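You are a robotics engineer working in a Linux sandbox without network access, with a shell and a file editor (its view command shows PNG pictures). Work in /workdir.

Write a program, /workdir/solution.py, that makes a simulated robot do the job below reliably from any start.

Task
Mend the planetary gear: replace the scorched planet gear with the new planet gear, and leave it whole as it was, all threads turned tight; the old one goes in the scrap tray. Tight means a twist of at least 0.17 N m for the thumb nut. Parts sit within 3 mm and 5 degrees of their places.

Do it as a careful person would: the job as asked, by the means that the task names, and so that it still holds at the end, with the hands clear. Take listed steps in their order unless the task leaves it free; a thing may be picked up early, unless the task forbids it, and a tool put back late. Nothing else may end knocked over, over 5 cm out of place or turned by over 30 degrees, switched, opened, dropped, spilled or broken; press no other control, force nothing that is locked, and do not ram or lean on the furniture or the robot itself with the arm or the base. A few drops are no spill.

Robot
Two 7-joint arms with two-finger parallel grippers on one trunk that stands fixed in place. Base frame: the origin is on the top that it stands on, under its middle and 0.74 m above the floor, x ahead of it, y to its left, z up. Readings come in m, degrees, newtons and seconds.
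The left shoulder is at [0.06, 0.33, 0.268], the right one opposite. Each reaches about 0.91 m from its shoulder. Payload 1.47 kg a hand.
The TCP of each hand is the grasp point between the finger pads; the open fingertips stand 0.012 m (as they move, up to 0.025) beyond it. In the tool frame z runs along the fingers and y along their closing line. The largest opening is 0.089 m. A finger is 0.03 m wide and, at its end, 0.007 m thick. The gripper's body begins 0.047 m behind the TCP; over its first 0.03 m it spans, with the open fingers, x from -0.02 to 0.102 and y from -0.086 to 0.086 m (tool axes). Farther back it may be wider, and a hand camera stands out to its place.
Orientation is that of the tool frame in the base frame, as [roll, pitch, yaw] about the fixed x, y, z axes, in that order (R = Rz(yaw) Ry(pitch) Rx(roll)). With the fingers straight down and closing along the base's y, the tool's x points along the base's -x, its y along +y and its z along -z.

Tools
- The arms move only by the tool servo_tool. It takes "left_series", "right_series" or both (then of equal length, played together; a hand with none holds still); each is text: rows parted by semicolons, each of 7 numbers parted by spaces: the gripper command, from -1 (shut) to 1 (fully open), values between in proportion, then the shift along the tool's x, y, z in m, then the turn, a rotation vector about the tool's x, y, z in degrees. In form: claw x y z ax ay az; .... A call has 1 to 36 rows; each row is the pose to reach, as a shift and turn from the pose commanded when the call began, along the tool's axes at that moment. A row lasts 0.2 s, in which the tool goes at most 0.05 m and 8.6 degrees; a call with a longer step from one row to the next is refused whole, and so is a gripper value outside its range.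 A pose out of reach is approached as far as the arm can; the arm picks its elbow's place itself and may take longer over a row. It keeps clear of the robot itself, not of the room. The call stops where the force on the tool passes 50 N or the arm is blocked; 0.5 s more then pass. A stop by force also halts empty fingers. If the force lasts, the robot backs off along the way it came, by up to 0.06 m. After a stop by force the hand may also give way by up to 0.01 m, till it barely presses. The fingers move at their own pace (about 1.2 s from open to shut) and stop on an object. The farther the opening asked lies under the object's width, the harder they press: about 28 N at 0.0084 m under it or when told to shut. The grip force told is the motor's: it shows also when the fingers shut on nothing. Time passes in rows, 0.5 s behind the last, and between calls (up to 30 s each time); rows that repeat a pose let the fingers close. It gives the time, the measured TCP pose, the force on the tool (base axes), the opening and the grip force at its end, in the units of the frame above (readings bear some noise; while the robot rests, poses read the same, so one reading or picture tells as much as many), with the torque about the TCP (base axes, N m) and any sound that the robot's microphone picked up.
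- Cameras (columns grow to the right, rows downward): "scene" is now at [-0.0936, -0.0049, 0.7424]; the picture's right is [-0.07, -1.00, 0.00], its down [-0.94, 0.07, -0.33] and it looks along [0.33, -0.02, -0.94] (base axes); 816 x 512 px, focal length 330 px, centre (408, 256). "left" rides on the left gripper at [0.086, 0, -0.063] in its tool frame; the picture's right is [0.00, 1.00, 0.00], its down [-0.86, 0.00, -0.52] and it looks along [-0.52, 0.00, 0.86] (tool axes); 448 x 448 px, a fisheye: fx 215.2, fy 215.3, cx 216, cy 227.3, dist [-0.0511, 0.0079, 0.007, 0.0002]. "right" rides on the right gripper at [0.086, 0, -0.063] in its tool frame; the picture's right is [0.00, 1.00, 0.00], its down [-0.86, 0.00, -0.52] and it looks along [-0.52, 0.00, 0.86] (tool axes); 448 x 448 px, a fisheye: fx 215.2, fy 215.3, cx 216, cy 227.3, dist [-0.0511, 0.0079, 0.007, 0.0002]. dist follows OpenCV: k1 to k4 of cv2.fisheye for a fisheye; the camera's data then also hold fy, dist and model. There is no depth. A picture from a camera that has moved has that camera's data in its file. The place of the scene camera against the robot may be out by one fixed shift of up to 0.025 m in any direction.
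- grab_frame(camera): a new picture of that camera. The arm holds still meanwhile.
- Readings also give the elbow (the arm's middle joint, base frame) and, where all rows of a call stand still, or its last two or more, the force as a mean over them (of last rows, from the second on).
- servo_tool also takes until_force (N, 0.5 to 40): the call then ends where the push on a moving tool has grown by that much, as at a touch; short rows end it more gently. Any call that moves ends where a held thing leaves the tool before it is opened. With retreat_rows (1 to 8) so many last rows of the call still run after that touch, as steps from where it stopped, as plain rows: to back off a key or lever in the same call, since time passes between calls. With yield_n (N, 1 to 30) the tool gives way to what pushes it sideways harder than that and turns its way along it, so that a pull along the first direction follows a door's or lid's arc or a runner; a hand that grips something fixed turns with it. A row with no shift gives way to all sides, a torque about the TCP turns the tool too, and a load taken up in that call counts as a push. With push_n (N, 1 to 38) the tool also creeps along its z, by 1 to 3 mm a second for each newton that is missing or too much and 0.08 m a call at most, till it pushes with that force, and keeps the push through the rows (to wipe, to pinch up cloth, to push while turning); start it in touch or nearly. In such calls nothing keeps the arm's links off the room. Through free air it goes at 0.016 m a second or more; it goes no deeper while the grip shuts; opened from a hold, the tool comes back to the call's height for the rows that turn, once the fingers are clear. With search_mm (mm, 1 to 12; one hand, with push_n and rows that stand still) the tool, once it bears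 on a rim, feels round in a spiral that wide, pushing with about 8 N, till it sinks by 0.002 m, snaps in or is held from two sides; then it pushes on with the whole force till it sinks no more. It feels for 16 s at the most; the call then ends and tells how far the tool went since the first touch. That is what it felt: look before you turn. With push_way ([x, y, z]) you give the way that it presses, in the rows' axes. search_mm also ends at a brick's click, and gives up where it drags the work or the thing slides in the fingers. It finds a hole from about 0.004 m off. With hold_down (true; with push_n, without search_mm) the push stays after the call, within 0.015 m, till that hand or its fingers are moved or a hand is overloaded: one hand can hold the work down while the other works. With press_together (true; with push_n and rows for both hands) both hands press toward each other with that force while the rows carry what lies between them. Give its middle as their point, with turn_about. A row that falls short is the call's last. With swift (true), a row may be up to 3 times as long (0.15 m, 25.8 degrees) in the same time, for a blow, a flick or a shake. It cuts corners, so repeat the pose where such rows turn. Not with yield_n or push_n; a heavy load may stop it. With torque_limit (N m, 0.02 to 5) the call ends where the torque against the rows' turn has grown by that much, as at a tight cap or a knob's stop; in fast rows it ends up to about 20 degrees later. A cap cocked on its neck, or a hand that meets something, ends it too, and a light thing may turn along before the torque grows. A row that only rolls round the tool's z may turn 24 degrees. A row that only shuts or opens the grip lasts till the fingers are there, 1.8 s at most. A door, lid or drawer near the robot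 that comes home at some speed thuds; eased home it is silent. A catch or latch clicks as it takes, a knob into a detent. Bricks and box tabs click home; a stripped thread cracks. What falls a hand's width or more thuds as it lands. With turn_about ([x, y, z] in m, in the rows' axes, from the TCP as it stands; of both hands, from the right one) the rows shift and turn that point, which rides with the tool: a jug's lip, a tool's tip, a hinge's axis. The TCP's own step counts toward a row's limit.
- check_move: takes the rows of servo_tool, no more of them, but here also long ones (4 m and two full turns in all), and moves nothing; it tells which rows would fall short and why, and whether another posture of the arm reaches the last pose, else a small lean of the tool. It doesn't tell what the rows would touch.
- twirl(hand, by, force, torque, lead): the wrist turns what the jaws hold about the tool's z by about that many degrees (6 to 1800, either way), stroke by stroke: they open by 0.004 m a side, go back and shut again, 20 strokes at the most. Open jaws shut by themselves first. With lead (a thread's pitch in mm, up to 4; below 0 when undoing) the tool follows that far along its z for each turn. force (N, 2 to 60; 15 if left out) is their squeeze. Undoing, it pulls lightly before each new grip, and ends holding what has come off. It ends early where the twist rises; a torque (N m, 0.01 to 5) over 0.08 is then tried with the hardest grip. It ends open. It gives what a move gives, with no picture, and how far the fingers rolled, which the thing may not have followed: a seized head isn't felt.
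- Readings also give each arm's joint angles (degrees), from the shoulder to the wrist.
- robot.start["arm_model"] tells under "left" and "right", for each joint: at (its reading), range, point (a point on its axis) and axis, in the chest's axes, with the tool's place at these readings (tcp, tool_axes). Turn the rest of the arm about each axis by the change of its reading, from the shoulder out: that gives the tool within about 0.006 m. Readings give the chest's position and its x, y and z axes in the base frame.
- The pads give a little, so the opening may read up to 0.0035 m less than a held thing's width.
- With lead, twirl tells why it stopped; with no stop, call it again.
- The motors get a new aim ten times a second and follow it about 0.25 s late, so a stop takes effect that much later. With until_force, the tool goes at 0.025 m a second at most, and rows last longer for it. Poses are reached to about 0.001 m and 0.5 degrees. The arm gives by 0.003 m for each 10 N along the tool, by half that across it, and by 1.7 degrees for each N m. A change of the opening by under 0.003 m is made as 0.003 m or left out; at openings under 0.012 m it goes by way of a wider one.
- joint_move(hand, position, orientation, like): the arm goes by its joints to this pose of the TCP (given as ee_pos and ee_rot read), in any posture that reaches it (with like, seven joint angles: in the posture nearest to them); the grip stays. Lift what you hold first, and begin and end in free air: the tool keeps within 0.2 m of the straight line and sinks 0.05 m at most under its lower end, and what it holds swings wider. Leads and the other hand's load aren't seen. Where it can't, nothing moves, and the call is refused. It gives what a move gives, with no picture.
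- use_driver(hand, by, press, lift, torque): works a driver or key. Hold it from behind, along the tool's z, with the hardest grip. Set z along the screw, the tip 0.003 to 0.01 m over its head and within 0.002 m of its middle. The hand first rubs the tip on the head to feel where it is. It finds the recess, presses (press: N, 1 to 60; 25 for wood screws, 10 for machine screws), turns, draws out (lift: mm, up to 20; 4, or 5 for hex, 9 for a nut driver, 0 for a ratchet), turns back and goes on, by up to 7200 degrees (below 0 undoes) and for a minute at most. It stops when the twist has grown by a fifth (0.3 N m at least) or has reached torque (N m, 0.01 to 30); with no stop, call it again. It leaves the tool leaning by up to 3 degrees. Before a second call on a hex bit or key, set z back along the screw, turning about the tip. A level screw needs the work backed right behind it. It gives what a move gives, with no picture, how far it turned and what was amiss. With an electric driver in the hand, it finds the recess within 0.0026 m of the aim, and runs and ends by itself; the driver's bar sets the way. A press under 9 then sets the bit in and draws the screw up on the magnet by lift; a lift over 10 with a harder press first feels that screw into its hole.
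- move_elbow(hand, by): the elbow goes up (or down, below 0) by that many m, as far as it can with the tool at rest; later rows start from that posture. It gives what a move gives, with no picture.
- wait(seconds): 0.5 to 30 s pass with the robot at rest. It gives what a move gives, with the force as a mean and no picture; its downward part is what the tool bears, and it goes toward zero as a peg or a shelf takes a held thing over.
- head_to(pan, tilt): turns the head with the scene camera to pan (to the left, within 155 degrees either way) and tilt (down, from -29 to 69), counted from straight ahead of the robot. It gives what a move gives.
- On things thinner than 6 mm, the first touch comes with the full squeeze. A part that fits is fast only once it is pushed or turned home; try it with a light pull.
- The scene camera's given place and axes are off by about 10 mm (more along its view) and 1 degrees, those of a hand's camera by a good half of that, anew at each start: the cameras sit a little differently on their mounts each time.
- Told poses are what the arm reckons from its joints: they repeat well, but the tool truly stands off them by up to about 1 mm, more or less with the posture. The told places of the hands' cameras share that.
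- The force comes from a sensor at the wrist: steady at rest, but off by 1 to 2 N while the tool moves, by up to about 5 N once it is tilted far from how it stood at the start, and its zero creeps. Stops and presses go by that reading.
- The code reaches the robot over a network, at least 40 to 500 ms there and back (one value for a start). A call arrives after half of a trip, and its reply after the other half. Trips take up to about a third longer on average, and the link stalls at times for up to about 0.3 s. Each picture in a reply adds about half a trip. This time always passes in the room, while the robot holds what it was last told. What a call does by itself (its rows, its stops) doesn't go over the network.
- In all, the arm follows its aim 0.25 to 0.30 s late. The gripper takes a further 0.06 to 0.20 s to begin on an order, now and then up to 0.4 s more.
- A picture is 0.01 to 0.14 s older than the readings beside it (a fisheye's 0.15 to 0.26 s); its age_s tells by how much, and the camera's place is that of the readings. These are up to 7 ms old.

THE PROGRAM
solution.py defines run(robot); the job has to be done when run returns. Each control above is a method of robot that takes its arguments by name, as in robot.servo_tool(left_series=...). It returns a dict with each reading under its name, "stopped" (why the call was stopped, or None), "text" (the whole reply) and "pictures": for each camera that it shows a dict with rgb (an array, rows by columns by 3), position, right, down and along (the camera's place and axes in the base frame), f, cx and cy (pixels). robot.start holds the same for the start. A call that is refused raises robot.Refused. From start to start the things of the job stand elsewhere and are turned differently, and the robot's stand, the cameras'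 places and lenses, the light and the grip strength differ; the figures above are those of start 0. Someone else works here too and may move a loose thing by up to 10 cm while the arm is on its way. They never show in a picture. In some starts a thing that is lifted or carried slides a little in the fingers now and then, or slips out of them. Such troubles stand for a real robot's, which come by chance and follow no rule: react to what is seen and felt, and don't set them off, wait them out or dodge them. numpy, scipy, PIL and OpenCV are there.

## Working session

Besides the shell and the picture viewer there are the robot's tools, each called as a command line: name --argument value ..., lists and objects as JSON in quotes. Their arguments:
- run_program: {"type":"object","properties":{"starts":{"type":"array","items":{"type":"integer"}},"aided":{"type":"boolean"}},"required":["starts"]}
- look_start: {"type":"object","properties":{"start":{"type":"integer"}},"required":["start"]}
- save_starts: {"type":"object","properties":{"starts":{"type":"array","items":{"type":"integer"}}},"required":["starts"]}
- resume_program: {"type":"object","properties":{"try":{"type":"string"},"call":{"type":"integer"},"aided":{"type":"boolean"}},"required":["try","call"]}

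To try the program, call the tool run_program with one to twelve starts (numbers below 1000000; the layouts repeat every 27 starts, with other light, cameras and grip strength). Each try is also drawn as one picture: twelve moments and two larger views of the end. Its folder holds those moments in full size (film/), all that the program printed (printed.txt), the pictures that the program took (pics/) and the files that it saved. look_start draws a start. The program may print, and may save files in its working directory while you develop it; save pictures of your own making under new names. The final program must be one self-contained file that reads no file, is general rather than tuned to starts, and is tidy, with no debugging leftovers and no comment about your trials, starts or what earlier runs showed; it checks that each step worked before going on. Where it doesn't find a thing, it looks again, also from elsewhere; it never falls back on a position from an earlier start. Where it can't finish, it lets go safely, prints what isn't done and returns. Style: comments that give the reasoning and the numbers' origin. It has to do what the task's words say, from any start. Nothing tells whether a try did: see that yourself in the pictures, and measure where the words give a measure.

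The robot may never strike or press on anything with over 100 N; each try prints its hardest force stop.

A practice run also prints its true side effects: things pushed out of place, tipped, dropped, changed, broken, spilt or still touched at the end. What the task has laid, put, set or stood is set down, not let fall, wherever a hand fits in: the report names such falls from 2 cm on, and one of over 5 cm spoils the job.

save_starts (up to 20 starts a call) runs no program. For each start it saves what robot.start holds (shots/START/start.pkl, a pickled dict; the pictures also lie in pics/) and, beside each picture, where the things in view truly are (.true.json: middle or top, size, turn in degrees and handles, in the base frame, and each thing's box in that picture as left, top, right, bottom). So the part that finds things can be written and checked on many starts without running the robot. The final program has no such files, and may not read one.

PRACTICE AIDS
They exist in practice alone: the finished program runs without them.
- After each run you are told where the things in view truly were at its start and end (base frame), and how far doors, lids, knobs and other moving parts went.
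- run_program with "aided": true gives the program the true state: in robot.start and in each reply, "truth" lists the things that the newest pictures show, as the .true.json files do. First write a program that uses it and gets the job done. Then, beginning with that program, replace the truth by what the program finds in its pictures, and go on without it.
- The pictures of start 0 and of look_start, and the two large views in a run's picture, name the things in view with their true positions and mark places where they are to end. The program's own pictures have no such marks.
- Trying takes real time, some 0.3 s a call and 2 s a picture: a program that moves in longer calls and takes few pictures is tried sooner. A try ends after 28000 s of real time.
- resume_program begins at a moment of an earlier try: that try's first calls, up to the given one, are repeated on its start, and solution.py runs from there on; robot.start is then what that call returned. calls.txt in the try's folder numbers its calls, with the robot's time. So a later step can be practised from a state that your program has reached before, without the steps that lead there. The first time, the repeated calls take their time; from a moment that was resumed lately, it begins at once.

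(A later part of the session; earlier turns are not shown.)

```bash
cd /workdir && cat src/c_arm.py
```

```text
# ---------------------------------------------------------------------------------- moving

def line(start, goal, step=0.04, turn=8.0):
    """Poses from start to goal, within the servo's 0.05 m and 8.6 degrees a row."""
    way = goal - start
    count = max(1, math.ceil(length(way[:3]) / step), math.ceil(length(way[3:]) / turn))
    return [start + way * k / count for k in range(1, count + 1)]


def apart(a, b):
    """Whether two poses differ by far more than the servo's own 1 mm and 0.5 degrees."""
    return length(a[:3] - b[:3]) > 0.005 or length(a[3:] - b[3:]) > 3


def through(stops, step=0.04):
    return [at for a, b in zip(stops, stops[1:]) if not np.allclose(a, b) for at in line(a, b, step)]


def roll(start, by):
    """Poses of a pure roll, which may go 24 degrees a row."""
    return line(start, start + TURN * by, turn=23.9)


class Arm:
    """One arm. Rows count from the pose last commanded, so that pose is kept in `aim`."""

    def __init__(self, robot, hand):
        self.robot, self.hand = robot, hand
        self.side = 1 if hand == 'left' else -1
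        self.base = np.array([0.06, 0.33 * self.side])
        self.reply = robot.start
        self.opening = WIDE
        self.mount, self.mat, self.centre = np.zeros(6), None, None
        self.aim, self.samples = self.pose(), 1
        self.lens = (robot.start['pictures'][hand]['position'] - self.aim[:3]) @ tool_axes(self.aim)

    def read(self, name):
        return np.array(self.reply[f'{self.hand}_{name}'], float)

    def pose(self):
        place = self.read('ee_pos')
        axes = Rotation.from_euler('xyz', self.read('ee_rot'), degrees=True).as_matrix()
        yaw, pitch, lean = Rotation.from_matrix(FINGERS_DOWN @ axes).as_euler('ZYX', degrees=True) * [-1, 1, 1]
        # The wrist joint tells in which full turn the yaw lies.
        about = azimuth(place[:2] - self.base) + self.side * self.read('joint angles')[6]
        return np.array([*place, about + wrap(yaw - about), pitch, lean])

    def series(self, rows):
        axes, texts, turn = tool_axes(self.aim), [], np.zeros(3)
        for opening, at in rows:
            short = Rotation.from_matrix(axes.T @ tool_axes(at)).as_rotvec(degrees=True)
            # Past half a turn the shortest rotation flips over, which would read as a swing right round.
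            turn = short * (1 - 360 / length(short)) if length(short - turn) > 180 else short
            numbers = (2 * opening / WIDE - 1, *((at[:3] - self.aim[:3]) @ axes), *turn)
            texts.append(' '.join(f'{n:.5f}' for n in numbers))
        return {f'{self.hand}_series': '; '.join(texts)}

    def play(self, rows, **options):
        """Run (opening, pose) rows; returns why they were stopped, if they were."""
        self.reply = self.robot.servo_tool(**self.series(rows), **options)
        self.opening, goal = rows[-1]
        stopped, at, force = self.reply['stopped'], self.pose(), self.read('ft_force')
        if 'push_n' in options:
            # A push leaves the aim below the tool by the arm's give.
            self.aim = goal + UP * (at[2] - GIVE * force[2] - goal[2])
        elif stopped and options:
            # A touch leaves the aim on the rows' line, as far along as the tool got.
            self.aim = np.where(abs(goal - self.aim) > 1e-5, at, goal)
        elif stopped or apart(at, goal):
            self.aim, self.samples = at, 1
        else:
            self.aim = goal.copy()
            # Friction leaves each pose up to 0.6 mm off its aim, to either side, so the
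            # unloaded poses' running mean is the best guess of what the servo is aiming at.
            if length(force) < 1.5:
                self.samples = min(self.samples + 1, 8)
                self.aim += (at - goal) / self.samples
        self.check_grip()
        return stopped

    def check_grip(self):
        """Fingers are only ever shut on a part, and the narrowest is 0.0227 wide."""
        if self.opening == SHUT and (self.read('finger_gap') < 0.016 or 'left the tool' in str(self.reply['stopped'])):
            raise Astray('the fingers are empty')

    def follow(self, path, opening=None):
        """Go through free air; a move may fall short without a word, so its end is checked."""
        opening = self.opening if opening is None else opening
        for first in range(0, len(path), 20):
            rows = [(opening, at) for at in path[first:first + 20]]
            if stopped := self.play(rows):
                raise Trouble(stopped)
            if apart(self.pose(), rows[-1][1]):
                raise OutOfReach('the arm fell short of its aim')

    def go(self, goal, step=0.04, opening=None):
        self.follow(line(self.aim, goal, step), opening)

    def rise(self, z, step=0.04):
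        self.go(self.aim + UP * (z - self.aim[2]), step)

    def fingers(self, opening):
        self.play([(opening, self.aim)])
        return float(self.read('finger_gap'))

    def touch(self, z, force, step=0.003):
        """Go straight down or up until `force` is against it, to z at most; returns the height reached."""
        path = line(self.aim, self.aim + UP * (z - self.aim[2]), step)
        if not self.play([(self.opening, at) for at in path], until_force=force) and apart(self.pose(), path[-1]):
            raise OutOfReach('the arm fell short of its aim')
        return self.pose()[2]

    def lower(self, z):
        """Go straight down through what should be free air, ready to stop at a touch."""
        if self.aim[2] > z and self.touch(z, 5, 0.005) > z + 0.002:
            raise Trouble('the hand met something on its way down')

    def holds_fast(self):
        """Try what is in the fingers with a light pull. The pads take up some 3 mm before it is felt."""
        aim = self.aim.copy()
        for lift in (0.002, 0.0035, 0.005, 0.0065, 0.008):
            self.play([(SHUT, aim + UP * lift)] * 3)
            if self.read('ft_force')[2] < -4.5:
                note('fast at', lift, self.read('ft_force')[2])
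                self.play([(SHUT, aim)])
                return True
        return False

    def settle(self, goal):
        """Come down onto goal to 0.25 mm. Friction swallows small moves, but its error repeats."""
        aim = goal.copy()
        for _ in range(4):
            self.follow(line(self.aim, aim + UP * 0.008, 0.02) + line(aim + UP * 0.008, aim, 0.004) + [aim])
            miss = goal[:2] - self.pose()[:2]
            if length(miss) < 0.00025:
                break
            aim = self.aim.copy()
            aim[:2] += 0.8 * miss

    def verdict(self, path, opening):
        rows = [(opening, at) for at in path[::-(len(path) // 36 + 1)][::-1]]
        return self.robot.check_move(**self.series(rows))['text']

    def can(self, path):
        return 'every row is in reach' in self.verdict(path, self.opening)

    def route(self, goal, opening, floor, step):
        """A way that keeps above floor(poses) and ends over goal, from where goal can be reached.

        Near the robot's own body the tool may have to turn last, first, or up over the gear.
        """
        start, hub = self.aim, [*self.centre, TRAVEL]
        for via in ([], [np.r_[goal[:3], start[3:]]], [np.r_[start[:3], goal[3:]]],
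                    [np.r_[hub, start[3:]], np.r_[hub, goal[3:]]]):
            across = np.array([start, *through([start, *via, goal], step)])
            across[:, 2] = np.maximum(across[:, 2], ndimage.maximum_filter1d(floor(across), 3))
            path = through([start, *across])
            verdict = self.verdict(path + line(across[-1], goal), opening)
            if 'every row is in reach' in verdict:
                return path
            if 'no clear posture' in verdict:
                break
        return None

    def yaws(self, xy, step=22.5):
        """The yaws that the wrist allows there: 165 degrees to either side of the arm's heading."""
        heading = azimuth(xy[:2] - self.base)
        return [yaw for yaw in np.arange(-270, 271, step) if abs(yaw - heading) < 161]

    def swing(self, goal):
        """Go by the joints, high above the bench, into the plain elbow-up posture."""
        heading = azimuth(goal[:2] - self.base)
        # The robot's search for a way is a matter of chance, so a refusal is not final.
        for _ in range(4):
            with contextlib.suppress(self.robot.Refused):
                self.reply = self.robot.joint_move(
                    hand=self.hand, position=goal[:3].tolist(), orientation=[180, 0, float(wrap(goal[3]))],
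                    like=[-self.side * heading, -25, 0, 115, 0, 80, self.side * (goal[3] - heading)])
                if length(self.pose()[:3] - goal[:3]) < 0.01:
                    self.aim, self.samples = goal.copy(), 4
                    return
        self.aim = self.pose()
        raise Trouble(f'the {self.hand} arm did not swing round')

    def tangled(self):
        """An awkward reach lets the elbow sink from its usual 0.5, or flips the wrist; joints then meet their ends."""
        twist, bend = self.read('joint angles')[4:6]
        return self.read('elbow')[2] < 0.4 or abs(twist) > 90 or bend < 0

    def lift_clear(self):
        """Joint moves may sink by 0.05 m, and the leaflet's stand is 0.265 m high."""
        if self.aim[2] < 0.35:
            self.play([(self.opening, at) for at in line(self.aim, pose(self.aim, 0.37, self.aim[3]))])

    def stand_by(self):
        """Out to the arm's own side, clear of the bench and of the scene camera's view."""
        self.lift_clear()
        self.swing(pose(self.base + 0.58 * unit(75 * self.side), 0.38, -75 * self.side))

    def look(self):
        """A picture at rest: it is up to 0.26 s old, and the arm creeps for 0.5 s after a move."""
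        self.reply = self.robot.wait(seconds=0.6)
        self.check_grip()
        at, half = self.pose(), self.read('finger_gap') / 2
        picture = self.robot.grab_frame(camera=self.hand)['pictures'][self.hand]
        # The told camera place and the told tool pose disagree by 1 mm; it is the tool that is moved.
        view = View(dict(picture, position=at[:3] + tool_axes(at) @ self.lens), self.mount, self.mat)
        for side in (-1, 1):
            finger = [(x, side * y, z) for x in (-0.02, 0.02) for z, spread in ((0.027, 0.012), (-0.04, 0.05))
                      for y in (half - 0.002, half + spread)]
            view.hide(at[:3] + np.array(finger) @ tool_axes(at).T)
        view.clear[310:] = False  # rows that the gripper's knuckles and body fill
        return view


class Bench:
    """Where the mat is free, on a grid of 4 mm, and where the gear and the tray stand."""
    STEP = 0.004

    def __init__(self, centre, tray, views):
        self.centre, self.tray = centre, tray
        self.xy = grid(centre, 0.48, self.STEP)
        self.free = np.zeros(self.xy.shape[:2], bool)
        for view in views:
            self.add(view)
        # The gear's square plate is turned so that the least mat shows where it would be.
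        squares = [abs(turned(self.xy - centre, -turn)).max(-1) - PLATE_HALF for turn in range(90)]
        turn = np.argmin([(0.008 - square[self.free]).clip(0).sum() for square in squares])
        self.corners = centre + math.sqrt(2) * PLATE_HALF * unit(turn + np.arange(45, 360, 90))
        self.off_plate = squares[turn]

    def add(self, view, shift=0.0):
        """Things can hide mat from a camera but never feign it, so mat seen once is free."""
        self.free |= ndimage.binary_opening(view.masks(self.xy + shift, 0)['mat'])

    def renew(self, view, near):
        """Take over what a fresh picture shows near the hand."""
        masks = view.masks(self.xy, 0)
        fresh = masks['seen'] & (length(self.xy - near) < 0.11)
        self.free[fresh] = ~ndimage.binary_opening(~masks['mat'])[fresh]

    def mark(self, xy, radius, free):
        self.free[(length(self.xy - xy) < radius) & (self.off_plate > 0)] = free

    def lookup(self, values, xy):
        cells = np.round((xy[..., :2] - self.xy[0, 0]) / self.STEP).astype(int).clip(0, len(values) - 1)
        return values[cells[..., 0], cells[..., 1]]

    def heights(self, posts=()):
        """How high things may stand, given (place, radius, top) posts for those that are known.

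        What is wide and unknown may be the leaflet's stand, which rises by 1.4 for each 1 of depth.
        """
        by_tray = (length(self.xy - self.tray) < length(TRAY_HALF) + 0.015) & (self.off_plate > 0)
        unknown = ~(self.free | by_tray | (self.off_plate < 0.015))
        height = np.where(self.free, 0, (1.4 * self.STEP * ndimage.distance_transform_edt(unknown)).clip(PLATE_TOP))
        height[by_tray & ~self.free] = TRAY_RIM
        for place, radius, top in [(self.centre, RING_RADIUS, RING_TOP), *posts]:
            height[(length(self.xy - place) < radius) & (height < top)] = top
        return height

    def clashes(self, poses, points, heights):
        """For each pose, how deep the tool's points would lie in things at the most."""
        points = np.array([at[:3] + points @ tool_axes(at).T for at in poses])
        there = self.lookup(heights, points)
        return np.where(there > 0, there - points[..., 2], -1).max(1)


def fingertip(opening):
    """How far the tips stand beyond the TCP: they swing on an arc, from 0.025 nearly shut to 0.012 wide open."""
    return 0.025 - 0.013 * ((opening - 0.008) / (WIDE - 0.008)) ** 2


def hand_points(opening):
    """The outside of the fingers and of the gripper's body, in the tool's frame."""
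    tip = fingertip(opening)
    fingers = [(x, side * (opening / 2 + out), z) for x in (-0.015, 0, 0.015) for side in (-1, 1)
               for out, z in ((0.001, tip), (0.008, tip), (0.022, 0.01), (0.035, -0.005))]
    # The body's profile, from the wrist over its back and face to the camera's housing.
    profile = np.array([(-0.06, -0.25), (-0.055, -0.125), (-0.025, -0.065), (-0.025, -0.047), (0.11, -0.047),
                        (0.125, -0.095)])
    body = [(x, y, z) for a, b in zip(profile, profile[1:]) for y in np.linspace(-0.09, 0.09, 13)
            for x, z in np.linspace(a, b, 1 + math.ceil(length(b - a) / 0.015))]
    return np.array(fingers + body)
```

```bash
cd /workdir && sed -n 1,440p src/d_job.py
```

```text
# ---------------------------------------------------------------------------------- the job

@dataclass
class Part:
    kind: Kind
    stud: float = None        # azimuth of its stud; None for the parts on the sun's shaft
    place: np.ndarray = None  # where it was last known to be loose; None while it is in the gear
    turn: float = 0.0         # azimuth of a tooth or arm; for the wheel, its turn since it came off
    twist: float = 0.0        # in N m, to which a nut has been tightened
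    astray: bool = False      # it is somewhere about `place`, and may lie anyhow
    balks: list = field(default_factory=list)  # the tool's angles and the width of each grip that failed


@dataclass
class Hold:
    """How a part sits in the fingers."""
    part: Part
    hang: float          # its foot below the TCP
    offset: np.ndarray   # its middle from the TCP, in the axes of a tool at yaw 0
    turn: float          # its turn against the tool's yaw
    pitch: float = 0.0   # of the tool, for setting it down

    def tool_pose(self, xy, foot, yaw):
        return pose(xy - turned(self.offset, yaw), foot + self.hang, yaw, self.pitch)

    def points(self):
        """Points all over the part's top and underside, in the tool's frame."""
        kind = self.part.kind
        disc = [self.offset + radius * unit(angle) for radius in np.linspace(0, kind.radius, 5)
                for angle in range(0, 360, 15)]
        points = [(*xy, z - self.hang) for xy in disc for z in (0, kind.height)]
        return np.array(points) @ tool_axes(pose((0, 0), 0, 0, self.pitch))


def best_grip(part, middle, axes, piece, yaw, pitch):
    """Cost, tool pose and hold for taking a part that lies anyhow by one of its round pieces, or None.

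    The fingers close level and across the part's axis, so that the hand rights it by changing its
    pitch, as far as the bench allows; what tilt is left takes another round.
    """
    kind, axis, (radius, bottom, top) = part.kind, axes[:, 2], piece
    skew = abs(axis[:2] @ unit(yaw + 90))
    if skew > 0.2:
        return None
    upright = wrap(pitch + azimuth([axis[2], axis[:2] @ unit(yaw)]))
    tool = tool_axes(pose((0, 0), 0, yaw, pitch))
    ends = {end: tool_axes(pose((0, 0), 0, 0, end)) for end in np.clip(upright, END_PITCHES, PITCHES[-1])}
    # In the tool's axes, from the piece's middle: the part's middle, its body, and the piece's axis.
    centre = (kind.height - bottom - top) / 2 * axis @ tool
    body = centre + np.linspace(solid(kind), np.roll(solid(kind), 9, 1), 5).reshape(-1, 3) @ axes.T @ tool
    spine = np.linspace(-0.5, 0.5, 9)[:, None] * (top - bottom) * axis @ tool
    hand, tip, ways = hand_points(2 * radius), fingertip(2 * radius), []
    for x, z, end in itertools.product((0, -0.008, 0.008), tip - np.array([0.01, 0.007, 0.004, 0.002, -0.001]), ends):
        spot = np.array([x, 0, z])
        at = np.r_[middle - tool @ (spot + centre), yaw, pitch, 0]
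        # The pads must bear on 6 mm of the piece, and nothing wider may come between the fingers.
        reach = tip - 0.004 * abs(math.sin(math.radians(upright)))
        held = (top - bottom) * np.mean((abs(x + spine[:, 0]) < 0.012) & (z + spine[:, 2] < reach))
        wider = (abs(body[:, 1]) > radius + 0.004) & (abs(x + body[:, 0]) < 0.016) & (z + body[:, 2] < tip + 0.001)
        if held > 0.006 and not wider.any() and at[2] + (hand @ tool[2]).min() > 0.002:
            hang = -((spot + body) @ ends[end][2]).min()
            drop = max(-(hand @ ends[end][2]).min() - hang, 0)
            # In m of crowding: 10 degrees of tilt left count as 2 mm, and so does a drop of 3 mm at the end.
            cost = (2e-4 * abs(upright - end) + 0.7 * drop + 0.4 * max(0.011 - held, 0) + 0.1 * (abs(x) + z - tip)
                    + 3e-5 * (abs(pitch) + abs(end)) + 0.005 * skew + 1e-5 * abs(yaw)
                    + sum(0.01 if length(wrap(at[3:] - angles)) < 20 else 0.003
                          for angles, width in part.balks if width == 2 * radius))
            offset = (ends[end] @ (spot + centre))[:2] * [1, 0]
            ways.append((cost, at, Hold(part, hang + drop, offset, part.turn - yaw, end)))
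    return min(ways, key=lambda way: way[0], default=None)


# Beyond these pitches the hand's body would reach lower than its fingers.
PITCHES = (-25, -12, 0, 12, 25, 38, 50, 60)
# Setting down, a part that hangs low leaves room for more. An upturned planet needs that,
# as it falls back onto its hub unless it is turned by over 80 degrees at one go.
END_PITCHES = (-25, -42)
# How much wider than a fallen part the fingers open: its place is known to 3 mm.
CLEARANCE = 0.011
# Where to try next when a part bears on a rim: rings of 0.7 and 1.4 mm round the aim.
PROBES = [np.zeros(2)] * 2 + [0.0007 * ring * unit(60 * k / ring) for ring in (1, 2) for k in range(6 * ring)]
# Degrees of one stroke on a nut: six rows of pure roll.
STROKE = 143
# At each step. Righting a nut that lies on its head alone takes five.
ATTEMPTS = 20


class Job:
    def __init__(self, robot):
        self.robot = robot
        self.arms = [Arm(robot, 'left'), Arm(robot, 'right')]
        self.arm = self.bench = self.hold = None
        self.wheel, self.carrier, self.old, self.new = Part(WHEEL), Part(CARRIER), Part(OLD), Part(NEW)
        self.nuts = [Part(NUT) for _ in range(3)]
        self.parts = [self.wheel, *self.nuts, self.carrier, self.old, self.new]

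    # ------------------------------------------------------------ getting to know the bench

    def survey(self):
        """Find the gear and what belongs to it; failing that, from another side and with the other hand."""
        for attempt, (pan, tilt) in enumerate(((0, 69), (0, 50), (40, 60), (-40, 60))):
            try:
                for arm in self.arms:
                    arm.stand_by()
                self.robot.head_to(pan=pan, tilt=tilt)
                self.robot.wait(seconds=0.5)
                return self.take_stock(View(self.robot.grab_frame(camera='scene')['pictures']['scene']), attempt % 2)
            except Trouble as trouble:
                note('MISHAP survey', repr(trouble))
                mishap = trouble
        raise mishap

    def take_stock(self, scene, swap_arms):
        """Place things roughly by the scene camera, then finely by a hand's."""
        # The patch searched is all that both arms can reach in front of the robot.
        ring = find_ring(scene, np.array([0.25, 0]), 0.4)
        if ring is None:
            raise Trouble('the planetary gear is not to be seen')
        centre = ring[0]
        scene.learn_mat(centre)
        spares, tray = find_shapes(scene, NEW, centre, 0.45), find_tray(scene, centre, 0.45)
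        # An arm can't work close to its own base, so the one across from the spare gear begins.
        far_side = spares[0] if spares else tray[0] if tray else centre
        self.bring_in(self.arms[int(far_side[1] > centre[1]) ^ swap_arms], centre)
        views = self.calibrate(centre)

        # The scene camera is out by up to 0.035 m; the ring shows by how much.
        shift = centre - self.arm.centre
        # What that camera has missed is searched for later, beginning over the gear.
        self.new.place = spares[0] - shift if spares else self.arm.centre
        self.bench = Bench(self.arm.centre, tray[0] - shift if tray else self.arm.centre, views)
        self.bench.add(scene, shift)
        for nut, stud in zip(self.nuts, find_studs(views, self.arm.centre)):
            nut.stud = stud
        self.old.stud = self.new.stud = self.carrier.turn = self.nuts[0].stud

    def bring_in(self, arm, centre):
        """Put an arm to work over the gear, at a height from which its camera takes in the mat round it."""
        if self.arm not in (None, arm):
            self.arm.stand_by()
        self.arm = arm
        arm.lift_clear()
        arm.swing(pose(centre + [0.05, 0], 0.36, 0))
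        arm.go(pose(centre, 0.22, 0), opening=WIDE)

    def calibrate(self, centre):
        """Calibrate the hand camera on the ring gear; returns the views taken."""
        arm = self.arm
        views = [arm.look()]
        ring = find_ring(views[0], centre, 0.09)
        if ring is None:
            raise Trouble('the hand camera does not see the ring gear')
        # Rolls show where the tool's axis lies, shifts give the scale and the camera's own roll.
        for shift, z, yaw in (((0, 0), 0.135, 0), ((0, -0.04), 0.135, -65), ((0.04, 0), 0.135, -65),
                              ((0, 0.04), 0.135, -65), ((0, 0.04), 0.135, 0), ((0, 0.04), 0.135, 65),
                              ((0.04, 0), 0.135, 65), ((0, -0.04), 0.135, 65), ((0, -0.04), 0.135, 0),
                              ((0, 0), 0.112, 0)):
            path = line(arm.aim, pose(ring[0] + shift, z, yaw))
            if arm.can(path):
                arm.follow(path)
                views.append(arm.look())
        arm.rise(TRAVEL)
        arm.mount, arm.centre = fit_mount([view.picture for view in views], ring[0])
        for view in views:
            view.place, view.axes = view.mounted(arm.mount)
        views[0].learn_mat(arm.centre)
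        arm.mat = views[0].mat
        for view in views:
            view.mat = arm.mat
        return views

    def seat(self, part):
        return self.arm.centre + (0 if part.stud is None else STUD_RADIUS * unit(part.stud))

    def others(self, part):
        """Kind and middle of each other part whose place is known, the two sound planets included."""
        known = [(NEW, np.r_[self.seat(nut), NEW.seat + NEW.height / 2]) for nut in self.nuts[1:]]
        for other in self.parts:
            if other is not part and not other.astray:
                xy, foot = (self.seat(other), other.kind.seat) if other.place is None else (other.place, 0)
                known.append((other.kind, np.r_[xy, foot + other.kind.height / 2]))
        return known

    def heights(self, part):
        """The bench's heights, with the shaft, the studs and all parts but this one."""
        posts = [(self.arm.centre, 0.008, SHAFT_TOP)] + [(self.seat(nut), 0.006, STUD_TOP) for nut in self.nuts]
        posts += [(middle[:2], radius + 0.001, middle[2] - kind.height / 2 + top)
                  for kind, middle in self.others(part) for radius, _, top in kind.stack]
        if self.carrier.place is None:
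            posts += [(self.arm.centre + out * unit(nut.stud), ARM_HALF + 0.002, CARRIER.seat + CARRIER.waist)
                      for nut in self.nuts for out in (0.025, 0.035, STUD_RADIUS)]
        elif part is not self.carrier:
            posts.append((self.carrier.place, CARRIER.radius, CARRIER.waist))
        return self.bench.heights(posts)

    def room(self, part):
        """How far each place on the bench is from anything but this part."""
        return ndimage.distance_transform_edt(self.heights(part) == 0) * Bench.STEP

    # ------------------------------------------------------------ getting about

    def floor(self, poses):
        """The TCP's least heights on its way. A load goes as low as it safely can, 6 mm over the
        ring and all that is higher, so that it has not far to fall if it slips."""
        if self.hold is None:
            # A fallen carrier may stand on edge.
            return np.full(len(poses), TRAVEL + 0.035 * self.carrier.astray)
        points = np.r_[hand_points(self.arm.read('finger_gap')), self.hold.points()]
        heights = ndimage.maximum_filter(self.heights(self.hold.part).clip(RING_TOP), 5)
        return np.minimum(poses[:, 2] + self.bench.clashes(poses, points, heights) + 0.006, TRAVEL + 0.02)

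    def approach(self, poses, opening=SHUT):
        """Go over the first of these poses that is in reach, and return that pose."""
        for at in poses:
            path = self.arm.route(at, opening, self.floor, 0.04 if self.hold is None else 0.015)
            if path is not None:
                self.arm.follow(path, opening)
                return at
        raise OutOfReach('the arm does not get there')

    def crowding(self, poses, part, opening):
        """For each pose, how far the open hand may reach into things round the part, with 5 mm to spare.

        What comes within 4 and 12 mm of it sideways counts too, but less.
        """
        heights, points = self.heights(part), hand_points(opening)
        return sum(weight * (self.bench.clashes(poses, points, ndimage.maximum_filter(heights, size)) + 0.005).clip(0)
                   for size, weight in ((1, 0.7), (3, 0.2), (7, 0.1)))

    def ranked(self, poses, part, limit=np.inf):
        """The roomiest poses first, and among equals those with the least yaw."""
        crowding = self.crowding(poses, part, part.kind.opening)
        return [poses[k] for k in np.argsort(crowding + [abs(at[3]) * 1e-5 for at in poses]) if crowding[k] < limit]

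    @staticmethod
    def like_yaws(turn, period):
        """The yaws within 120 degrees that differ from turn by whole periods, the least first."""
        return sorted((yaw for yaw in wrap(turn + np.arange(0, 360, period)) if abs(yaw) < 121), key=abs)

    # ------------------------------------------------------------ finding and taking

    def sight(self, view, part, within):
        """The part's middle and turn in this view. Other nuts and the plate's bolts are passed over."""
        others = [p.place for p in self.parts if p is not part and p.kind is part.kind and p.place is not None]
        found = [(centre, turn) for centre, turn in find_loose(view, part.kind, part.place, within)
                 if all(length(centre - other) > 0.01 for other in others)
                 and self.bench.lookup(self.bench.off_plate, centre) > 0.004]
        return found[0] if found else None

    def search(self, find):
        """Look all round from above until find(view) gives something."""
        for z, shift in ((0.2, 0.05), (0.16, 0.11), (0.3, 0.05)):
            for yaw in (0, 45, 85, -45, -85):
                try:
                    self.approach([pose(self.arm.centre + shift * unit(yaw), z, yaw)], WIDE)
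                except OutOfReach:
                    continue
                if found := find(self.arm.look()):
                    return found
        return None

    def stand_over(self, part):
        """Bring the open hand 0.04 m over a loose part and measure it there; returns the grip pose."""
        arm, kind, over = self.arm, part.kind, None
        for _ in range(8):
            if over is None:
                self.bench.mark(part.place, kind.radius + 0.003, True)
                poses = [pose(part.place, kind.hang, yaw) for yaw in arm.yaws(part.place)]
                # The wheel is best taken from the side from which the wrist can put it back turned as it was.
                handy = [at for at in self.ranked(poses, part, 0.004)
                         if kind is WHEEL and abs(wrap(at[3] - part.turn)) < 80]
                over = self.approach(handy + self.ranked(poses, part), WIDE)
            view = arm.look()
            self.bench.renew(view, arm.aim[:2])
            found = self.sight(view, part, 0.13)
            if found is None:
                found, over = self.search(lambda view: self.sight(view, part, 0.35)), None
                if found is None:
                    raise Astray(f'the {kind.name} is not to be seen')
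            if length(found[0] - part.place) > 0.012:
                note('moved', kind.name, part.place, found[0])
                self.bench.mark(part.place, kind.radius, True)
                over = None
            part.place = found[0]
            if kind is not WHEEL:
                # A picture tells the turn only up to a whole arm, or six teeth.
                part.turn += wrap(found[1] - part.turn, 120)
            if over is not None:
                over = pose(part.place, kind.hang, over[3])
                if arm.aim[2] < over[2] + 0.045:
                    return over
                arm.go(pose(over, arm.aim[2], over[3]), opening=kind.opening + 0.02)
                arm.lower(over[2] + 0.04)
        raise Trouble(f'the {kind.name} does not stay in its place')

    def close_on(self, kind, width=None, slack=0.003):
        """Shut the fingers; returns the tool's pose."""
        at = self.arm.pose()
        if abs(self.arm.fingers(SHUT) - (width or kind.width)) > slack:
            raise Trouble(f'the fingers did not close on the {kind.name}')
        return at

    def inspect(self, part, hang):
        """A view, and in it the middle of the part in the hand, from the TCP; None if its top is elsewhere."""
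        view, at = self.arm.look(), self.arm.pose()
        top = find_top(view, part.kind, at[:2], at[2] - hang)
        return view, None if top is None else turned(top - at[:2], -at[3])

    def pick_up(self, part):
        """Take a part that stands on the mat."""
        arm, kind = self.arm, part.kind
        over = self.stand_over(part)
        arm.go(pose(over, arm.aim[2], over[3]), opening=kind.opening)
        arm.lower(over[2])
        at = self.close_on(kind)
        # The fingers centre the part along their closing line.
        expected = turned(part.place - at[:2], -at[3]) * [1, 0]
        seen = self.inspect(part, at[2])[1]
        note('picked', kind.name, 'expected', expected, 'seen', seen)
        self.hold = Hold(part, at[2], expected if seen is None else seen, part.turn - at[3])
        self.bench.mark(part.place, kind.radius + 0.006, True)
        arm.rise(at[2] + 0.01, 0.005)

    def take_off(self, part):
        """Lift a part off its stud or shaft; after a slip it may be perched higher than its seat."""
        arm, kind, seat = self.arm, part.kind, self.seat(part)
        z = kind.seat + kind.hang
        if kind is NUT:
            yaws = [-STROKE / 2]
        elif kind in (OLD, NEW):
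            # The fingers close along the ring, where there is room for them.
            yaws = self.like_yaws(part.stud, 180)
        else:
            yaws = self.like_yaws(part.turn, 120) if kind is CARRIER else [0]
        at = self.approach([pose(seat, z, yaw) for yaw in yaws], kind.opening)
        if kind is NUT and not arm.can([at, *roll(at, STROKE)]):
            raise OutOfReach('the wrist has no room to turn the nut')
        arm.settle(at + UP * 0.02)
        if (landed := arm.touch(z, 4, 0.005)) > z + 0.002:
            arm.rise(landed + 0.003)
        at = self.close_on(kind)
        hang = min(at[2] - kind.seat, kind.hang + 0.001)
        seen = self.inspect(part, hang)[1]
        note('gripped', kind.name, 'expected', turned(seat - at[:2], -at[3]), 'seen', seen, 'above', at[2] - z)
        if kind is NUT:
            self.unscrew()
        part.place, part.astray = seat, False
        self.hold = Hold(part, hang, np.zeros(2) if seen is None else seen, part.turn - at[3])
        self.pull_free(hang + 0.006 + (SHAFT_TOP if part.stud is None else STUD_TOP))

    def pull_free(self, z):
        """Lift the part, or leave it where it is if it resists. Only the wheel's push fit takes a firm pull."""
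        part = self.hold.part
        if self.arm.touch(z, 32 if part.kind is WHEEL else 10, 0.004) < z - 0.003:
            self.hold, part.astray = None, True
            raise Trouble(f'the {part.kind.name} sticks')

    def unscrew(self):
        """Turn the nut off, which takes some 16 strokes. After each, a pull of 3 mm tells if it is free."""
        arm = self.arm
        start, rows = arm.aim.copy(), []
        for stroke in range(24):
            begin = start + UP * LEAD * stroke * STROKE / 360
            end = begin + TURN * STROKE
            rows += [(SHUT, at) for at in [begin, *roll(begin, STROKE), end + UP * 0.003, end + UP * 0.003]]
            if stopped := arm.play(rows):
                raise Trouble(stopped)
            if arm.read('ft_force')[2] > -2.5 and not arm.holds_fast():
                note('unscrewed', stroke)
                return
            end = end + UP * LEAD * STROKE / 360
            rows = [(SHUT, end)] + [(NUT.opening, at) for at in [end, *roll(end, -STROKE)]]
        raise Trouble('a thumb nut does not come off')

    def stand_on_mat(self, part):
        """See that a part stands upright on the mat, wherever it is now."""
        if part.astray:
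            self.retrieve(part)
        elif part.place is None:
            self.take_off(part)
        if self.hold is not None:
            self.park()

    # ------------------------------------------------------------ getting back what has gone astray

    def look_round(self, near):
        """Views of a place from three sides; close to the robot's body, from further off."""
        arm, views = self.arm, []
        for yaw in (-80, 0, 80):
            with contextlib.suppress(OutOfReach):
                self.approach([pose(near + share * (arm.centre + [0.05, 0] - near), 0.135, yaw * swing)
                               for share in (0, 0.25, 0.5) for swing in (1, 0.6)], WIDE)
                views.append(arm.look())
                self.bench.renew(views[-1], near)
        for view in views:
            self.bench.add(view)
        return views

    def lie_in(self, views, part, near):
        """The part's middle and axes as these views show them, or None."""
        kind, bench, seat = part.kind, self.bench, self.seat(part)
        if kind is NUT and sum(find_top(view, NUT, seat, NUT.seat + 0.005) is not None for view in views) > 1:
            return np.r_[seat, NUT.seat + NUT.height / 2], np.eye(3)
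        # Things of a like colour say neither yes nor no, nor does what may hide a small nut.
        spin = Rotation.from_euler('z', self.carrier.turn, degrees=True).as_matrix()
        alike = [1.1 * solid(other) @ spin.T + middle for other, middle in self.others(part)
                 if kind in (other, NUT) or {other, kind} == {NEW, CARRIER}]
        alike += {NUT: [[drum(bench.corners, 0.002, 0, PLATE_TOP)]],
                  WHEEL: [[drum([bench.tray], length(TRAY_HALF), 0, TRAY_RIM)]]}.get(kind, [])
        for view, piece in itertools.product(views, itertools.chain(*alike)):
            view.hide(piece)
        barred = (bench.heights() > 0.05) | (kind is NUT) & (bench.off_plate < 0.005)
        return find_lying(views, kind, near, lambda places: bench.lookup(barred, places),
                          lambda place: bench.lookup(bench.off_plate, place) > 0) if len(views) > 1 else None

    def locate(self, part):
        """Find a part however it lies: first where it was last, then all over the mat."""
        last, tiles = part.place, grid(self.arm.centre, 0.3, 0.15).reshape(-1, 2)
        on_mat = self.bench.lookup(ndimage.uniform_filter(1. * self.bench.free, 37), tiles) > 0.15
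        tiles = tiles[on_mat | (length(tiles - self.arm.centre) < 0.01)]
        for near in [last, *sorted(tiles, key=lambda tile: length(tile - last))]:
            lie = self.lie_in(self.look_round(near), part, near)
            if lie and length(lie[0][:2] - near) > 0.04:
                lie = self.lie_in(self.look_round(lie[0][:2]), part, lie[0][:2])
            if lie:
                part.place = lie[0][:2]
                return lie
        raise Lost(f'the {part.kind.name} is nowhere to be seen')

    def grips(self, part, middle, axes):
        """Ways to take a part that lies anyhow, the best first, as (pose, hold, width)."""
        ways = []
        for piece in part.kind.stack:
            width = 2 * piece[0]
            some = [way for yaw in self.arm.yaws(middle, 11.25) for pitch in PITCHES
                    if width > 0.02 and (way := best_grip(part, middle, axes, piece, yaw, pitch))]
            if some:
                crowding = self.crowding([at for _, at, _ in some], part, width + CLEARANCE)
                # Past the 5 mm to spare the hand would bump into something, which no righting makes up for.
                crowding += 3 * (crowding - 0.005).clip(0)
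```

```bash
cd /workdir && sed -n 441,860p src/d_job.py; cat src/z_dev.py
```

```text
                ways += [(cost + more, at, hold, width) for (cost, at, hold), more in zip(some, crowding)]
        return [way[1:] for way in sorted(ways, key=lambda way: way[0])]

    def retrieve(self, part):
        """Get hold of a part that has gone astray or is hard to get at."""
        arm, kind = self.arm, part.kind
        middle, axes = self.locate(part)
        note('FALLEN', kind.name, middle, axes[:, 2])
        if length(middle[:2] - self.seat(part)) < 0.012 and middle[2] < kind.seat + kind.height / 2 + 0.006:
            if kind is CARRIER:
                part.turn = azimuth(axes[:, 0])
            return self.take_off(part)
        self.bench.mark(middle[:2], kind.radius + 0.004, True)
        for at, hold, width in self.grips(part, middle, axes):
            with contextlib.suppress(OutOfReach):
                self.approach([at], width + CLEARANCE)
                break
        else:
            raise OutOfReach(f'the {kind.name} lies where the hand does not get at it')
        note('grip', at, hold.hang, hold.offset, hold.pitch, width)
        part.balks.append((at[3:], width))
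        arm.lower(at[2] + 0.008)
        landed = arm.touch(at[2], 3, 0.002)
        if landed > at[2] + 0.006:
            raise Trouble('the hand met something on its way down')
        if arm.reply['stopped']:
            arm.rise(landed + 0.002)
        hold.hang += self.close_on(kind, width, 0.005)[2] - at[2]
        self.hold = hold
        self.pull_free(at[2] + 0.03)
        part.astray, part.balks = False, []

    # ------------------------------------------------------------ putting down

    def free_spots(self, part):
        """Spots on the mat with room for the part and the fingers, the handiest first."""
        xy, kind = self.bench.xy, part.kind
        spare = self.room(part) - max(kind.radius, kind.opening / 2 + 0.014)
        # An upright hand needs 0.2 m from the arms' bases and 0.12 m from the mast;
        # with 0.09 m more, the part is still in reach after someone has moved it.
        leeway = np.min([length(xy) - 0.12] + [length(xy - arm.base) - 0.2 for arm in self.arms], 0)
        # What is put down aslant may topple, and wants more room.
        plenty = 0.022 + 0.0006 * abs(self.hold.pitch)
        cost = length(xy - self.seat(part)) - 3 * np.minimum(spare, plenty) - np.minimum(leeway, 0.09)
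        cost[(spare < 0.006) | (leeway < 0) | (xy[..., 0] < 0.05)] = np.inf
        while np.isfinite(cost.min()):
            spot = xy.reshape(-1, 2)[cost.argmin()]
            cost[length(xy - spot) < 0.025] = np.inf
            yield spot

    def set_down(self, at):
        """Lower the part until it is borne, let go and draw back; returns the pose at which it was let go."""
        arm = self.arm
        # A part may have slid by 4 mm in the fingers, and a perched one sits up to 6 mm high in them.
        # One that is held aslant may have swung as well.
        arm.lower(at[2] + 0.008 + 0.0004 * abs(self.hold.pitch))
        arm.touch(at[2] - 0.012, 2, 0.002)
        end = arm.pose()
        note('set down', self.hold.part.kind.name, end[2] - at[2], bool(arm.reply['stopped']))
        arm.fingers(arm.read('finger_gap') + 0.016)
        self.hold = None
        arm.rise(end[2] + 0.04, 0.02)
        return end

    def park(self):
        """Stand the part in the hand on a free spot of the mat."""
        hold, arm = self.hold, self.arm
        part, kind = hold.part, hold.part.kind
        for spot, _ in zip(self.free_spots(part), range(25)):
            poses = [hold.tool_pose(spot, 0, yaw) for yaw in arm.yaws(spot)]
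            try:
                at = self.approach(self.ranked(poses, part, 0.004)[:6])
            except OutOfReach:
                continue
            view, now = arm.look(), arm.pose()
            view.hide(now[:3] + hold.points() * [1.3, 1.3, 1] @ tool_axes(now).T)
            self.bench.renew(view, spot)
            if self.bench.lookup(self.room(part), spot) > kind.radius + 0.004:
                break
        else:
            raise Trouble(f'there is no room to put the {kind.name} down')
        note('over spot', kind.name, spot, at[3], now[2] - at[2])
        # Should something unseen be in the way, the next try goes elsewhere.
        self.bench.mark(spot, 0.015, False)
        end = self.set_down(at)
        part.place, part.turn = end[:2] + turned(hold.offset, end[3]), end[3] + hold.turn
        # What a steeply pitched hand has put down may lie anyhow, and needs a look from all sides.
        found = self.sight(arm.look(), part, 0.03) if abs(hold.pitch) < 20 else None
        note('parked', found, part.place, part.turn)
        if found is None:
            raise Astray(f'the {kind.name} is not seen to stand where it was put')
        part.place = found[0]

    def tray_poses(self, centre, turn):
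        """Ways to hold the old planet on the tray's floor, upright if that can be reached.

        Close to an arm's base the hand must lean away from it; the planet then stands on its rim.
        """
        hold, poses, costs = self.hold, [], []
        base = min((arm.base for arm in self.arms), key=lambda base: length(centre - base))
        play = TRAY_HALF - 0.003 - 0.025 - 0.008  # less the wall, the planet and a margin
        away = turned(centre - base, -turn)
        for share in (0, 1):
            spot = centre + turned(share * play * np.clip(2 * away / length(away), -1, 1), turn)
            for tilt in (0, 12, 24, 34):
                for yaw in np.arange(-88, 89, 22):
                    at = pose(spot, 0, yaw, *(tilt * unit(azimuth(base - centre) - yaw)))
                    at[:3] -= tool_axes(at) @ [hold.offset[0], -hold.offset[1], hold.hang]
                    at[2] += TRAY_FLOOR + 0.025 * math.sin(math.radians(tilt))
                    poses.append(at)
                    costs.append(tilt * 3e-4 + share * 2e-3 + abs(yaw) * 2e-5)
        costs = costs + np.maximum(self.crowding(poses, self.old, OLD.opening) - 0.007, 0)
        return [poses[k] for k in np.argsort(costs)]

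    def in_tray(self):
        """Whether the old planet lies in the tray, seen from where the hand is."""
        view = self.arm.look()
        tray = find_tray(view, self.bench.tray, 0.13)
        if tray is None:
            return False
        inside = grid((0, 0), TRAY_HALF[0], 0.002)
        brown = view.masks(tray[0] + turned(inside, tray[1]), TRAY_FLOOR + OLD.waist)['brown']
        area = (brown & (abs(inside) < TRAY_HALF - 0.003).all(-1)).sum() * 0.002 ** 2
        note('in tray', area / (math.pi * OLD.radius ** 2))
        return area > 0.7 * math.pi * OLD.radius ** 2

    def scrap(self, part):
        """Lay the old planet in the tray."""
        arm = self.arm
        if part.astray and self.in_tray():
            return
        if part.place is None:
            self.take_off(part)
        else:
            self.stand_on_mat(part)
            self.pick_up(part)
        tray, at = (self.bench.tray, 0), None
        for _ in range(6):
            if at is None:
                at = self.approach(self.tray_poses(*tray))
            view, now = arm.look(), arm.pose()
            view.hide(now[:3] + self.hold.points() * [1.3, 1.3, 1] @ tool_axes(now).T)
            found = find_tray(view, self.bench.tray, 0.13)
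            note('tray', tray, found, at, now[2] - at[2])
            if found is None:
                # The search goes high, so the planet waits on the mat meanwhile.
                self.park()
                found = self.search(lambda view: find_tray(view, self.bench.tray, 0.4))
                if found is None:
                    raise Trouble('the scrap tray is not to be seen')
                self.pick_up(part)
            elif length(found[0] - tray[0]) < 0.005 and abs(wrap(found[1] - tray[1], 180)) < 9:
                break
            tray, self.bench.tray, at = found, found[0], None
        else:
            raise Trouble('the scrap tray does not stay in its place')
        part.place = self.set_down(at)[:2]
        arm.rise(TRAVEL)
        if not self.in_tray():
            raise Astray('the scorched planet is not in the tray')

    # ------------------------------------------------------------ putting together

    def hover(self, yaws):
        """Hold the part over its seat and see that it has not slid; returns the yaw and the view."""
        hold, kind = self.hold, self.hold.part.kind
        at = self.approach([hold.tool_pose(self.seat(hold.part), kind.seat, yaw) for yaw in yaws])
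        view, seen = self.inspect(hold.part, hold.hang)
        note('hover', kind.name, hold.offset, seen, self.arm.pose()[2] - hold.hang)
        # From one camera a slide along the fingers looks like one across them, so the grip is made anew.
        if seen is None or length(seen - hold.offset) > 0.0009:
            raise Trouble(f'the {kind.name} has slid in the fingers')
        hold.offset = seen
        return at[3], view

    def probe(self, yaw, rim, inside, force):
        """Find the hole: set the part down, a little aside each time, until its foot passes below
        `inside`. It is lifted off the rim between tries, as dragging would tilt it in the fingers."""
        arm, hold = self.arm, self.hold
        for aside in PROBES:
            arm.settle(hold.tool_pose(self.seat(hold.part) + aside, rim + 0.003, yaw))
            foot = arm.touch(hold.hang + inside - 0.004, force, 0.002) - hold.hang
            note('probe', hold.part.kind.name, aside, 'foot', foot, 'F', arm.read('ft_force'))
            if foot < inside:
                return
            arm.rise(hold.hang + rim + 0.004, 0.01)
        raise Trouble(f'the {hold.part.kind.name} does not find its place')

    def wiggle_home(self, swings):
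        """Lower the part on its pin. Where teeth or studs bear it, rock it until it drops in."""
        arm, hold = self.arm, self.hold
        seat = hold.part.kind.seat
        for swing in (0, *swings):
            if swing:
                turns = swing * np.array([1, 2, 3, 2, 1, 0, -1, -2, -3, -2, -1, 0]) / 3
                arm.play([(SHUT, arm.aim + TURN * by) for by in turns], push_n=3)
            foot = arm.touch(hold.hang + seat - 0.003, 4) - hold.hang
            note('home', hold.part.kind.name, swing, foot - seat, 'F', arm.read('ft_force'))
            if foot < seat + 0.0015:
                return
        raise Trouble(f'the {hold.part.kind.name} does not go home')

    def hand_over(self):
        """From here on the gear holds the part: after a mishap it must be taken off like any other."""
        self.hold.part.place, self.hold = None, None

    def let_go(self, kind):
        self.arm.fingers(kind.opening)
        self.arm.rise(TRAVEL, 0.02)

    def check_top(self, part, within):
        """Seen aslant, a part that sits too high seems shifted by over half as much."""
        top = find_top(self.arm.look(), part.kind, self.seat(part), part.kind.seat)
        note('fitted', part.kind.name, None if top is None else top - self.seat(part))
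        if top is None or length(top - self.seat(part)) > within:
            raise Trouble(f'the {part.kind.name} does not sit in its place')

    def turn_in_hand(self, view):
        at, hold = self.arm.pose(), self.hold
        return find_turn(view, hold.part.kind, at[:2] + turned(hold.offset, at[3]), at[2] - hold.hang)

    def fit_planet(self, part):
        arm, tooth = self.arm, 360 / TEETH
        yaw, view = self.hover(self.like_yaws(part.stud, 180))
        mesh, turn, seen = meshing_turn(view, arm.centre, part.stud), yaw + self.hold.turn, self.turn_in_hand(view)
        note('planet turn', None if seen is None else wrap(seen - turn, tooth))
        # It may have turned as it was gripped, but between the fingers its teeth show only to 2 degrees.
        if seen is not None and abs(wrap(seen - turn, tooth)) > 2.5:
            turn = seen
        # The bronze bush, 0.038 high, is the tight place; the other gears' teeth come 8 mm lower.
        self.probe(yaw + wrap(mesh - turn, tooth), 0.038, 0.033, 3)
        self.wiggle_home((5, 10, 10))
        self.hand_over()
        # Rocking drives the other gears as well, so the planet turns them back to where they stood.
        for _ in range(3):
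            off = wrap(meshing_turn(arm.look(), arm.centre, part.stud) - mesh, tooth)
            note('train off', off)
            if abs(off) < 2:
                break
            arm.play([(SHUT, arm.aim - TURN * off)] * 2)
        self.let_go(NEW)

    def fit_carrier(self, part):
        arm, hold, stud = self.arm, self.hold, self.nuts[0].stud
        # Its arms are alike, but where the wrist easily allows it each goes back on its own stud.
        yaw, view = self.hover(sorted(self.like_yaws(stud - hold.turn, 120),
                                      key=lambda yaw: abs(yaw) > 100 or abs(wrap(yaw + hold.turn - stud)) > 60))
        turn = self.turn_in_hand(view)
        note('carrier turn', None if turn is None else wrap(stud - turn, 120))
        if turn is not None:
            yaw += wrap(stud - turn, 120)
        self.probe(yaw, SHAFT_TOP, SHAFT_TOP - 0.006, 3)
        arm.lower(hold.hang + STUD_TOP + 0.003)
        self.wiggle_home((2, 4, 7))
        self.hand_over()
        self.let_go(CARRIER)
        # Turned far enough, it would have come down just as deep beside the studs.
        turn = find_turn(arm.look(), CARRIER, arm.centre, CARRIER.seat)
        note('fitted carrier', None if turn is None else wrap(stud - turn, 120))
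        part.turn = stud if turn is None else turn
        if abs(wrap(part.turn - stud, 120)) > 4:
            raise Trouble('the carrier has missed the studs')

    def fit_wheel(self, part):
        """The wheel snaps onto the shaft at about 18 N; at 27 N the pads would slip down it."""
        arm, hang = self.arm, self.hold.hang
        yaw = self.hover([float(np.clip(wrap(-self.hold.turn), -limit, limit)) for limit in (120, 86, 0)])[0]
        self.probe(yaw, SHAFT_TOP, SHAFT_TOP - 0.003, 4)
        arm.touch(hang + WHEEL.seat - 0.003, 4)
        arm.play([(SHUT, arm.aim)] * 12, push_n=24)
        snapped = 'snap' in arm.reply['text']
        note('wheel', snapped, arm.pose()[2] - hang - WHEEL.seat, arm.read('ft_force'))
        arm.play([(SHUT, arm.aim + UP * GIVE * arm.read('ft_force')[2])] * 2)
        if not snapped and not arm.holds_fast():
            raise Trouble('the hand wheel does not snap on')
        self.hand_over()
        part.turn = 0
        self.let_go(WHEEL)
        self.check_top(part, 0.003)

    def fit_nut(self, part):
        arm, hold = self.arm, self.hold
        self.hover([STROKE / 2])
        self.probe(STROKE / 2, STUD_TOP, STUD_TOP - 0.0017, 3)
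        if not arm.can(roll(arm.aim, -STROKE)):
            raise OutOfReach('the wrist has no room to turn the nut')
        self.hand_over()
        # 1 mm too deep is a push of 3 N, which makes the thread catch.
        begin = arm.aim - UP * 0.001
        # The 5.7 mm of thread take 15 strokes; the last ones go slowly, to stop soon at the seat.
        for stroke in range(24):
            path = line(begin, begin - TURN * STROKE, turn=23.9 if stroke < 11 else 10)
            stopped = arm.play([(SHUT, at) for at in [begin, *path]], **({} if stroke < 11 else {'torque_limit': 0.16}))
            if stroke == 3 and not arm.holds_fast():
                self.hold, part.place = hold, self.seat(part)
                raise Trouble('the thread of a thumb nut does not catch')
            begin = pose(self.seat(part), max(begin[2] - LEAD * STROKE / 360, NUT.seat + hold.hang), STROKE / 2)
            self.wind_back(begin)
            if stopped:
                note('screw', stroke)
                part.twist = self.tighten()
                if part.twist:
                    break
                self.wind_back(begin)
        else:
            raise Trouble('a thumb nut does not come tight')
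        self.let_go(NUT)
        self.check_top(part, 0.0015)

    def wind_back(self, begin):
        """Let go of the nut, turn the wrist back and grip anew."""
        arm = self.arm
        back = [arm.aim, *roll(arm.aim, begin[3] - arm.aim[3]), begin]
        arm.play([(NUT.opening, at) for at in back] + [(SHUT, begin)])

    def tighten(self):
        """Turn on in steps of 4 degrees (0.04 N m each) until the twist is safely over 0.17 N m.

        A reading scatters by 0.02 N m and may be off by 0.03. Under a weak grip the pads ride over
        the nut's facets, so there it is the peak that counts. Returns that twist, or 0 short of it.
        """
        arm, twists, peak = self.arm, [0], 0
        for step in range(30):
            arm.play([(SHUT, arm.aim - TURN * 4)])
            twists.append(float(arm.read('torque')[2]))
            peak = max(peak, np.mean(twists[-2:]))
            if peak > (0.265 if step < 20 else 0.225):
                note('tighten', ' '.join('%.2f' % t for t in twists))
                return peak
        note('tighten FAILED', ' '.join('%.2f' % t for t in twists))
        return 0.0

    def fit(self, part):
        """Put a part into the gear. It is always taken from the mat, where the grip can be measured."""
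        self.stand_on_mat(part)
        self.pick_up(part)
        {NEW: self.fit_planet, CARRIER: self.fit_carrier, NUT: self.fit_nut, WHEEL: self.fit_wheel}[part.kind](part)

    # ------------------------------------------------------------ the whole

    def draw_back(self, part):
        """Open the fingers just enough to be free of the part, and go straight up."""
        arm = self.arm
        arm.fingers(min(max(part.kind.opening, arm.read('finger_gap') + 0.008), WIDE))
        arm.rise(max(arm.aim[2], TRAVEL), 0.02)
        # Yawing a pitched hand would wind the arm up into its joints' ends.
        arm.play([(arm.opening, at) for at in line(arm.aim, pose(arm.aim, *arm.aim[2:4]))])

    def persist(self, step, part):
        """Do a step. After a mishap get clear, and go at it again from wherever the part is by then."""
        mishap, change_arms = None, False
        for _ in range(ATTEMPTS):
            try:
                if mishap and self.hold is None:
                    self.draw_back(part)
                elif mishap:
                    self.park()
                if change_arms:
                    self.bring_in(self.arms[self.arm is self.arms[0]], self.bench.centre)
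                    change_arms = False
                elif self.arm.tangled():
                    self.bring_in(self.arm, self.bench.centre)
                if self.arm.centre is None:
                    self.calibrate(self.bench.centre)
                return step(part)
            except (Trouble, self.robot.Refused) as trouble:
                note('MISHAP', part.kind.name, repr(trouble))
                if isinstance(trouble, Astray):
                    if self.hold is not None or part.place is None:
                        part.place = self.arm.pose()[:2]
                    self.hold, part.astray = None, True
                elif mishap and self.hold is None and part.place is not None:
                    part.astray = True
                mishap, change_arms = trouble, change_arms or isinstance(trouble, OutOfReach)
        raise mishap

    def work(self):
        """Returns what is left undone."""
        steps = [(f'take off the {part.kind.name}', self.stand_on_mat, part)
                 for part in (self.wheel, *self.nuts, self.carrier)]
        steps += [('scrap the scorched planet', self.scrap, self.old)]
        steps += [(f'fit the {part.kind.name}', self.fit, part)
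                  for part in (self.new, self.carrier, *self.nuts, self.wheel)]
        try:
            self.survey()
            while steps:
                self.persist(*steps[0][1:])
                steps.pop(0)
        except Exception as trouble:  # whatever it is, the hand must still let go safely
            note('GIVE UP', repr(trouble), traceback.format_exc()[-150:])
            print('Giving up:', trouble)
        return [text for text, _, _ in steps]

    def leave(self):
        """Put down what may still be in the hand, and take the arm away."""
        arm = self.arm
        with contextlib.suppress(Trouble, self.robot.Refused):
            if self.hold is not None:
                for _ in range(4):
                    arm.touch(arm.aim[2] - 0.04, 3)
                    if arm.reply['stopped']:
                        break
        with contextlib.suppress(Trouble, self.robot.Refused):
            arm.fingers(min(arm.read('finger_gap') + 0.012, WIDE))
            arm.rise(max(arm.aim[2], TRAVEL), 0.02)
            arm.stand_by()


def run(robot):
    job = Job(robot)
    undone = job.work()
    if job.arm is not None:
        job.leave()
    if undone:
        print('Not done:', ', '.join(undone))
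    else:
        print('The planetary gear is mended. Thumb nuts:', ', '.join(f'{nut.twist:.2f} N m' for nut in job.nuts))


# ======== development recorder (not part of the final program)
import pickle, traceback
_LOG = open('log.txt', 'w', buffering=1)
_STATE = {'t': 0, 'n': 0, 'pic': 0}


def _fmt(v):
    if isinstance(v, np.ndarray):
        return '[' + ' '.join('%.4f' % x if abs(x) < 0.5 else '%.1f' % x for x in v.ravel()) + ']'
    if isinstance(v, (np.floating, float)):
        return '%.4f' % v
    if isinstance(v, (tuple, list)):
        return '(' + ', '.join(_fmt(x) for x in v) + ')'
    return str(v)[:160]


def note(*a):
    print('%4.0fs c%d p%d' % (_STATE['t'], _STATE['n'], _STATE['pic']), *map(_fmt, a), file=_LOG)


class _Recorder:
    def __init__(self, robot):
        self._robot, self.start, self.Refused = robot, robot.start, robot.Refused
        self._file = open('record.pkl', 'wb')
        pickle.dump(('start', {}, dict(robot.start)), self._file)

    def __getattr__(self, name):
        def call(**kw):
            _STATE['n'] += 1
            try:
                r = getattr(self._robot, name)(**kw)
            except self._robot.Refused as e:
                note('REFUSED', name, str(e))
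                pickle.dump((name, kw, str(e)), self._file)
                raise
            _STATE['t'] = r.get('t', _STATE['t'])
            _STATE['pic'] += name == 'grab_frame'
            pickle.dump((name, kw, dict(r)), self._file)
            self._file.flush()
            st = r.get('stopped')
            if st and 'until_force' not in kw:
                note('STOPPED', name, st)
            sound = [l for l in r['text'].split('\n') if 'sound' in l.lower() or 'hear' in l.lower()]
            if sound:
                note('SOUND', sound)
            return r
        return call


_run = run


def run(robot):
    try:
        _run(_Recorder(robot))
        note('END')
    except Exception as e:
        note('CRASH', repr(e))
        traceback.print_exc(file=_LOG)
        print('CRASH', repr(e)[:200])
```

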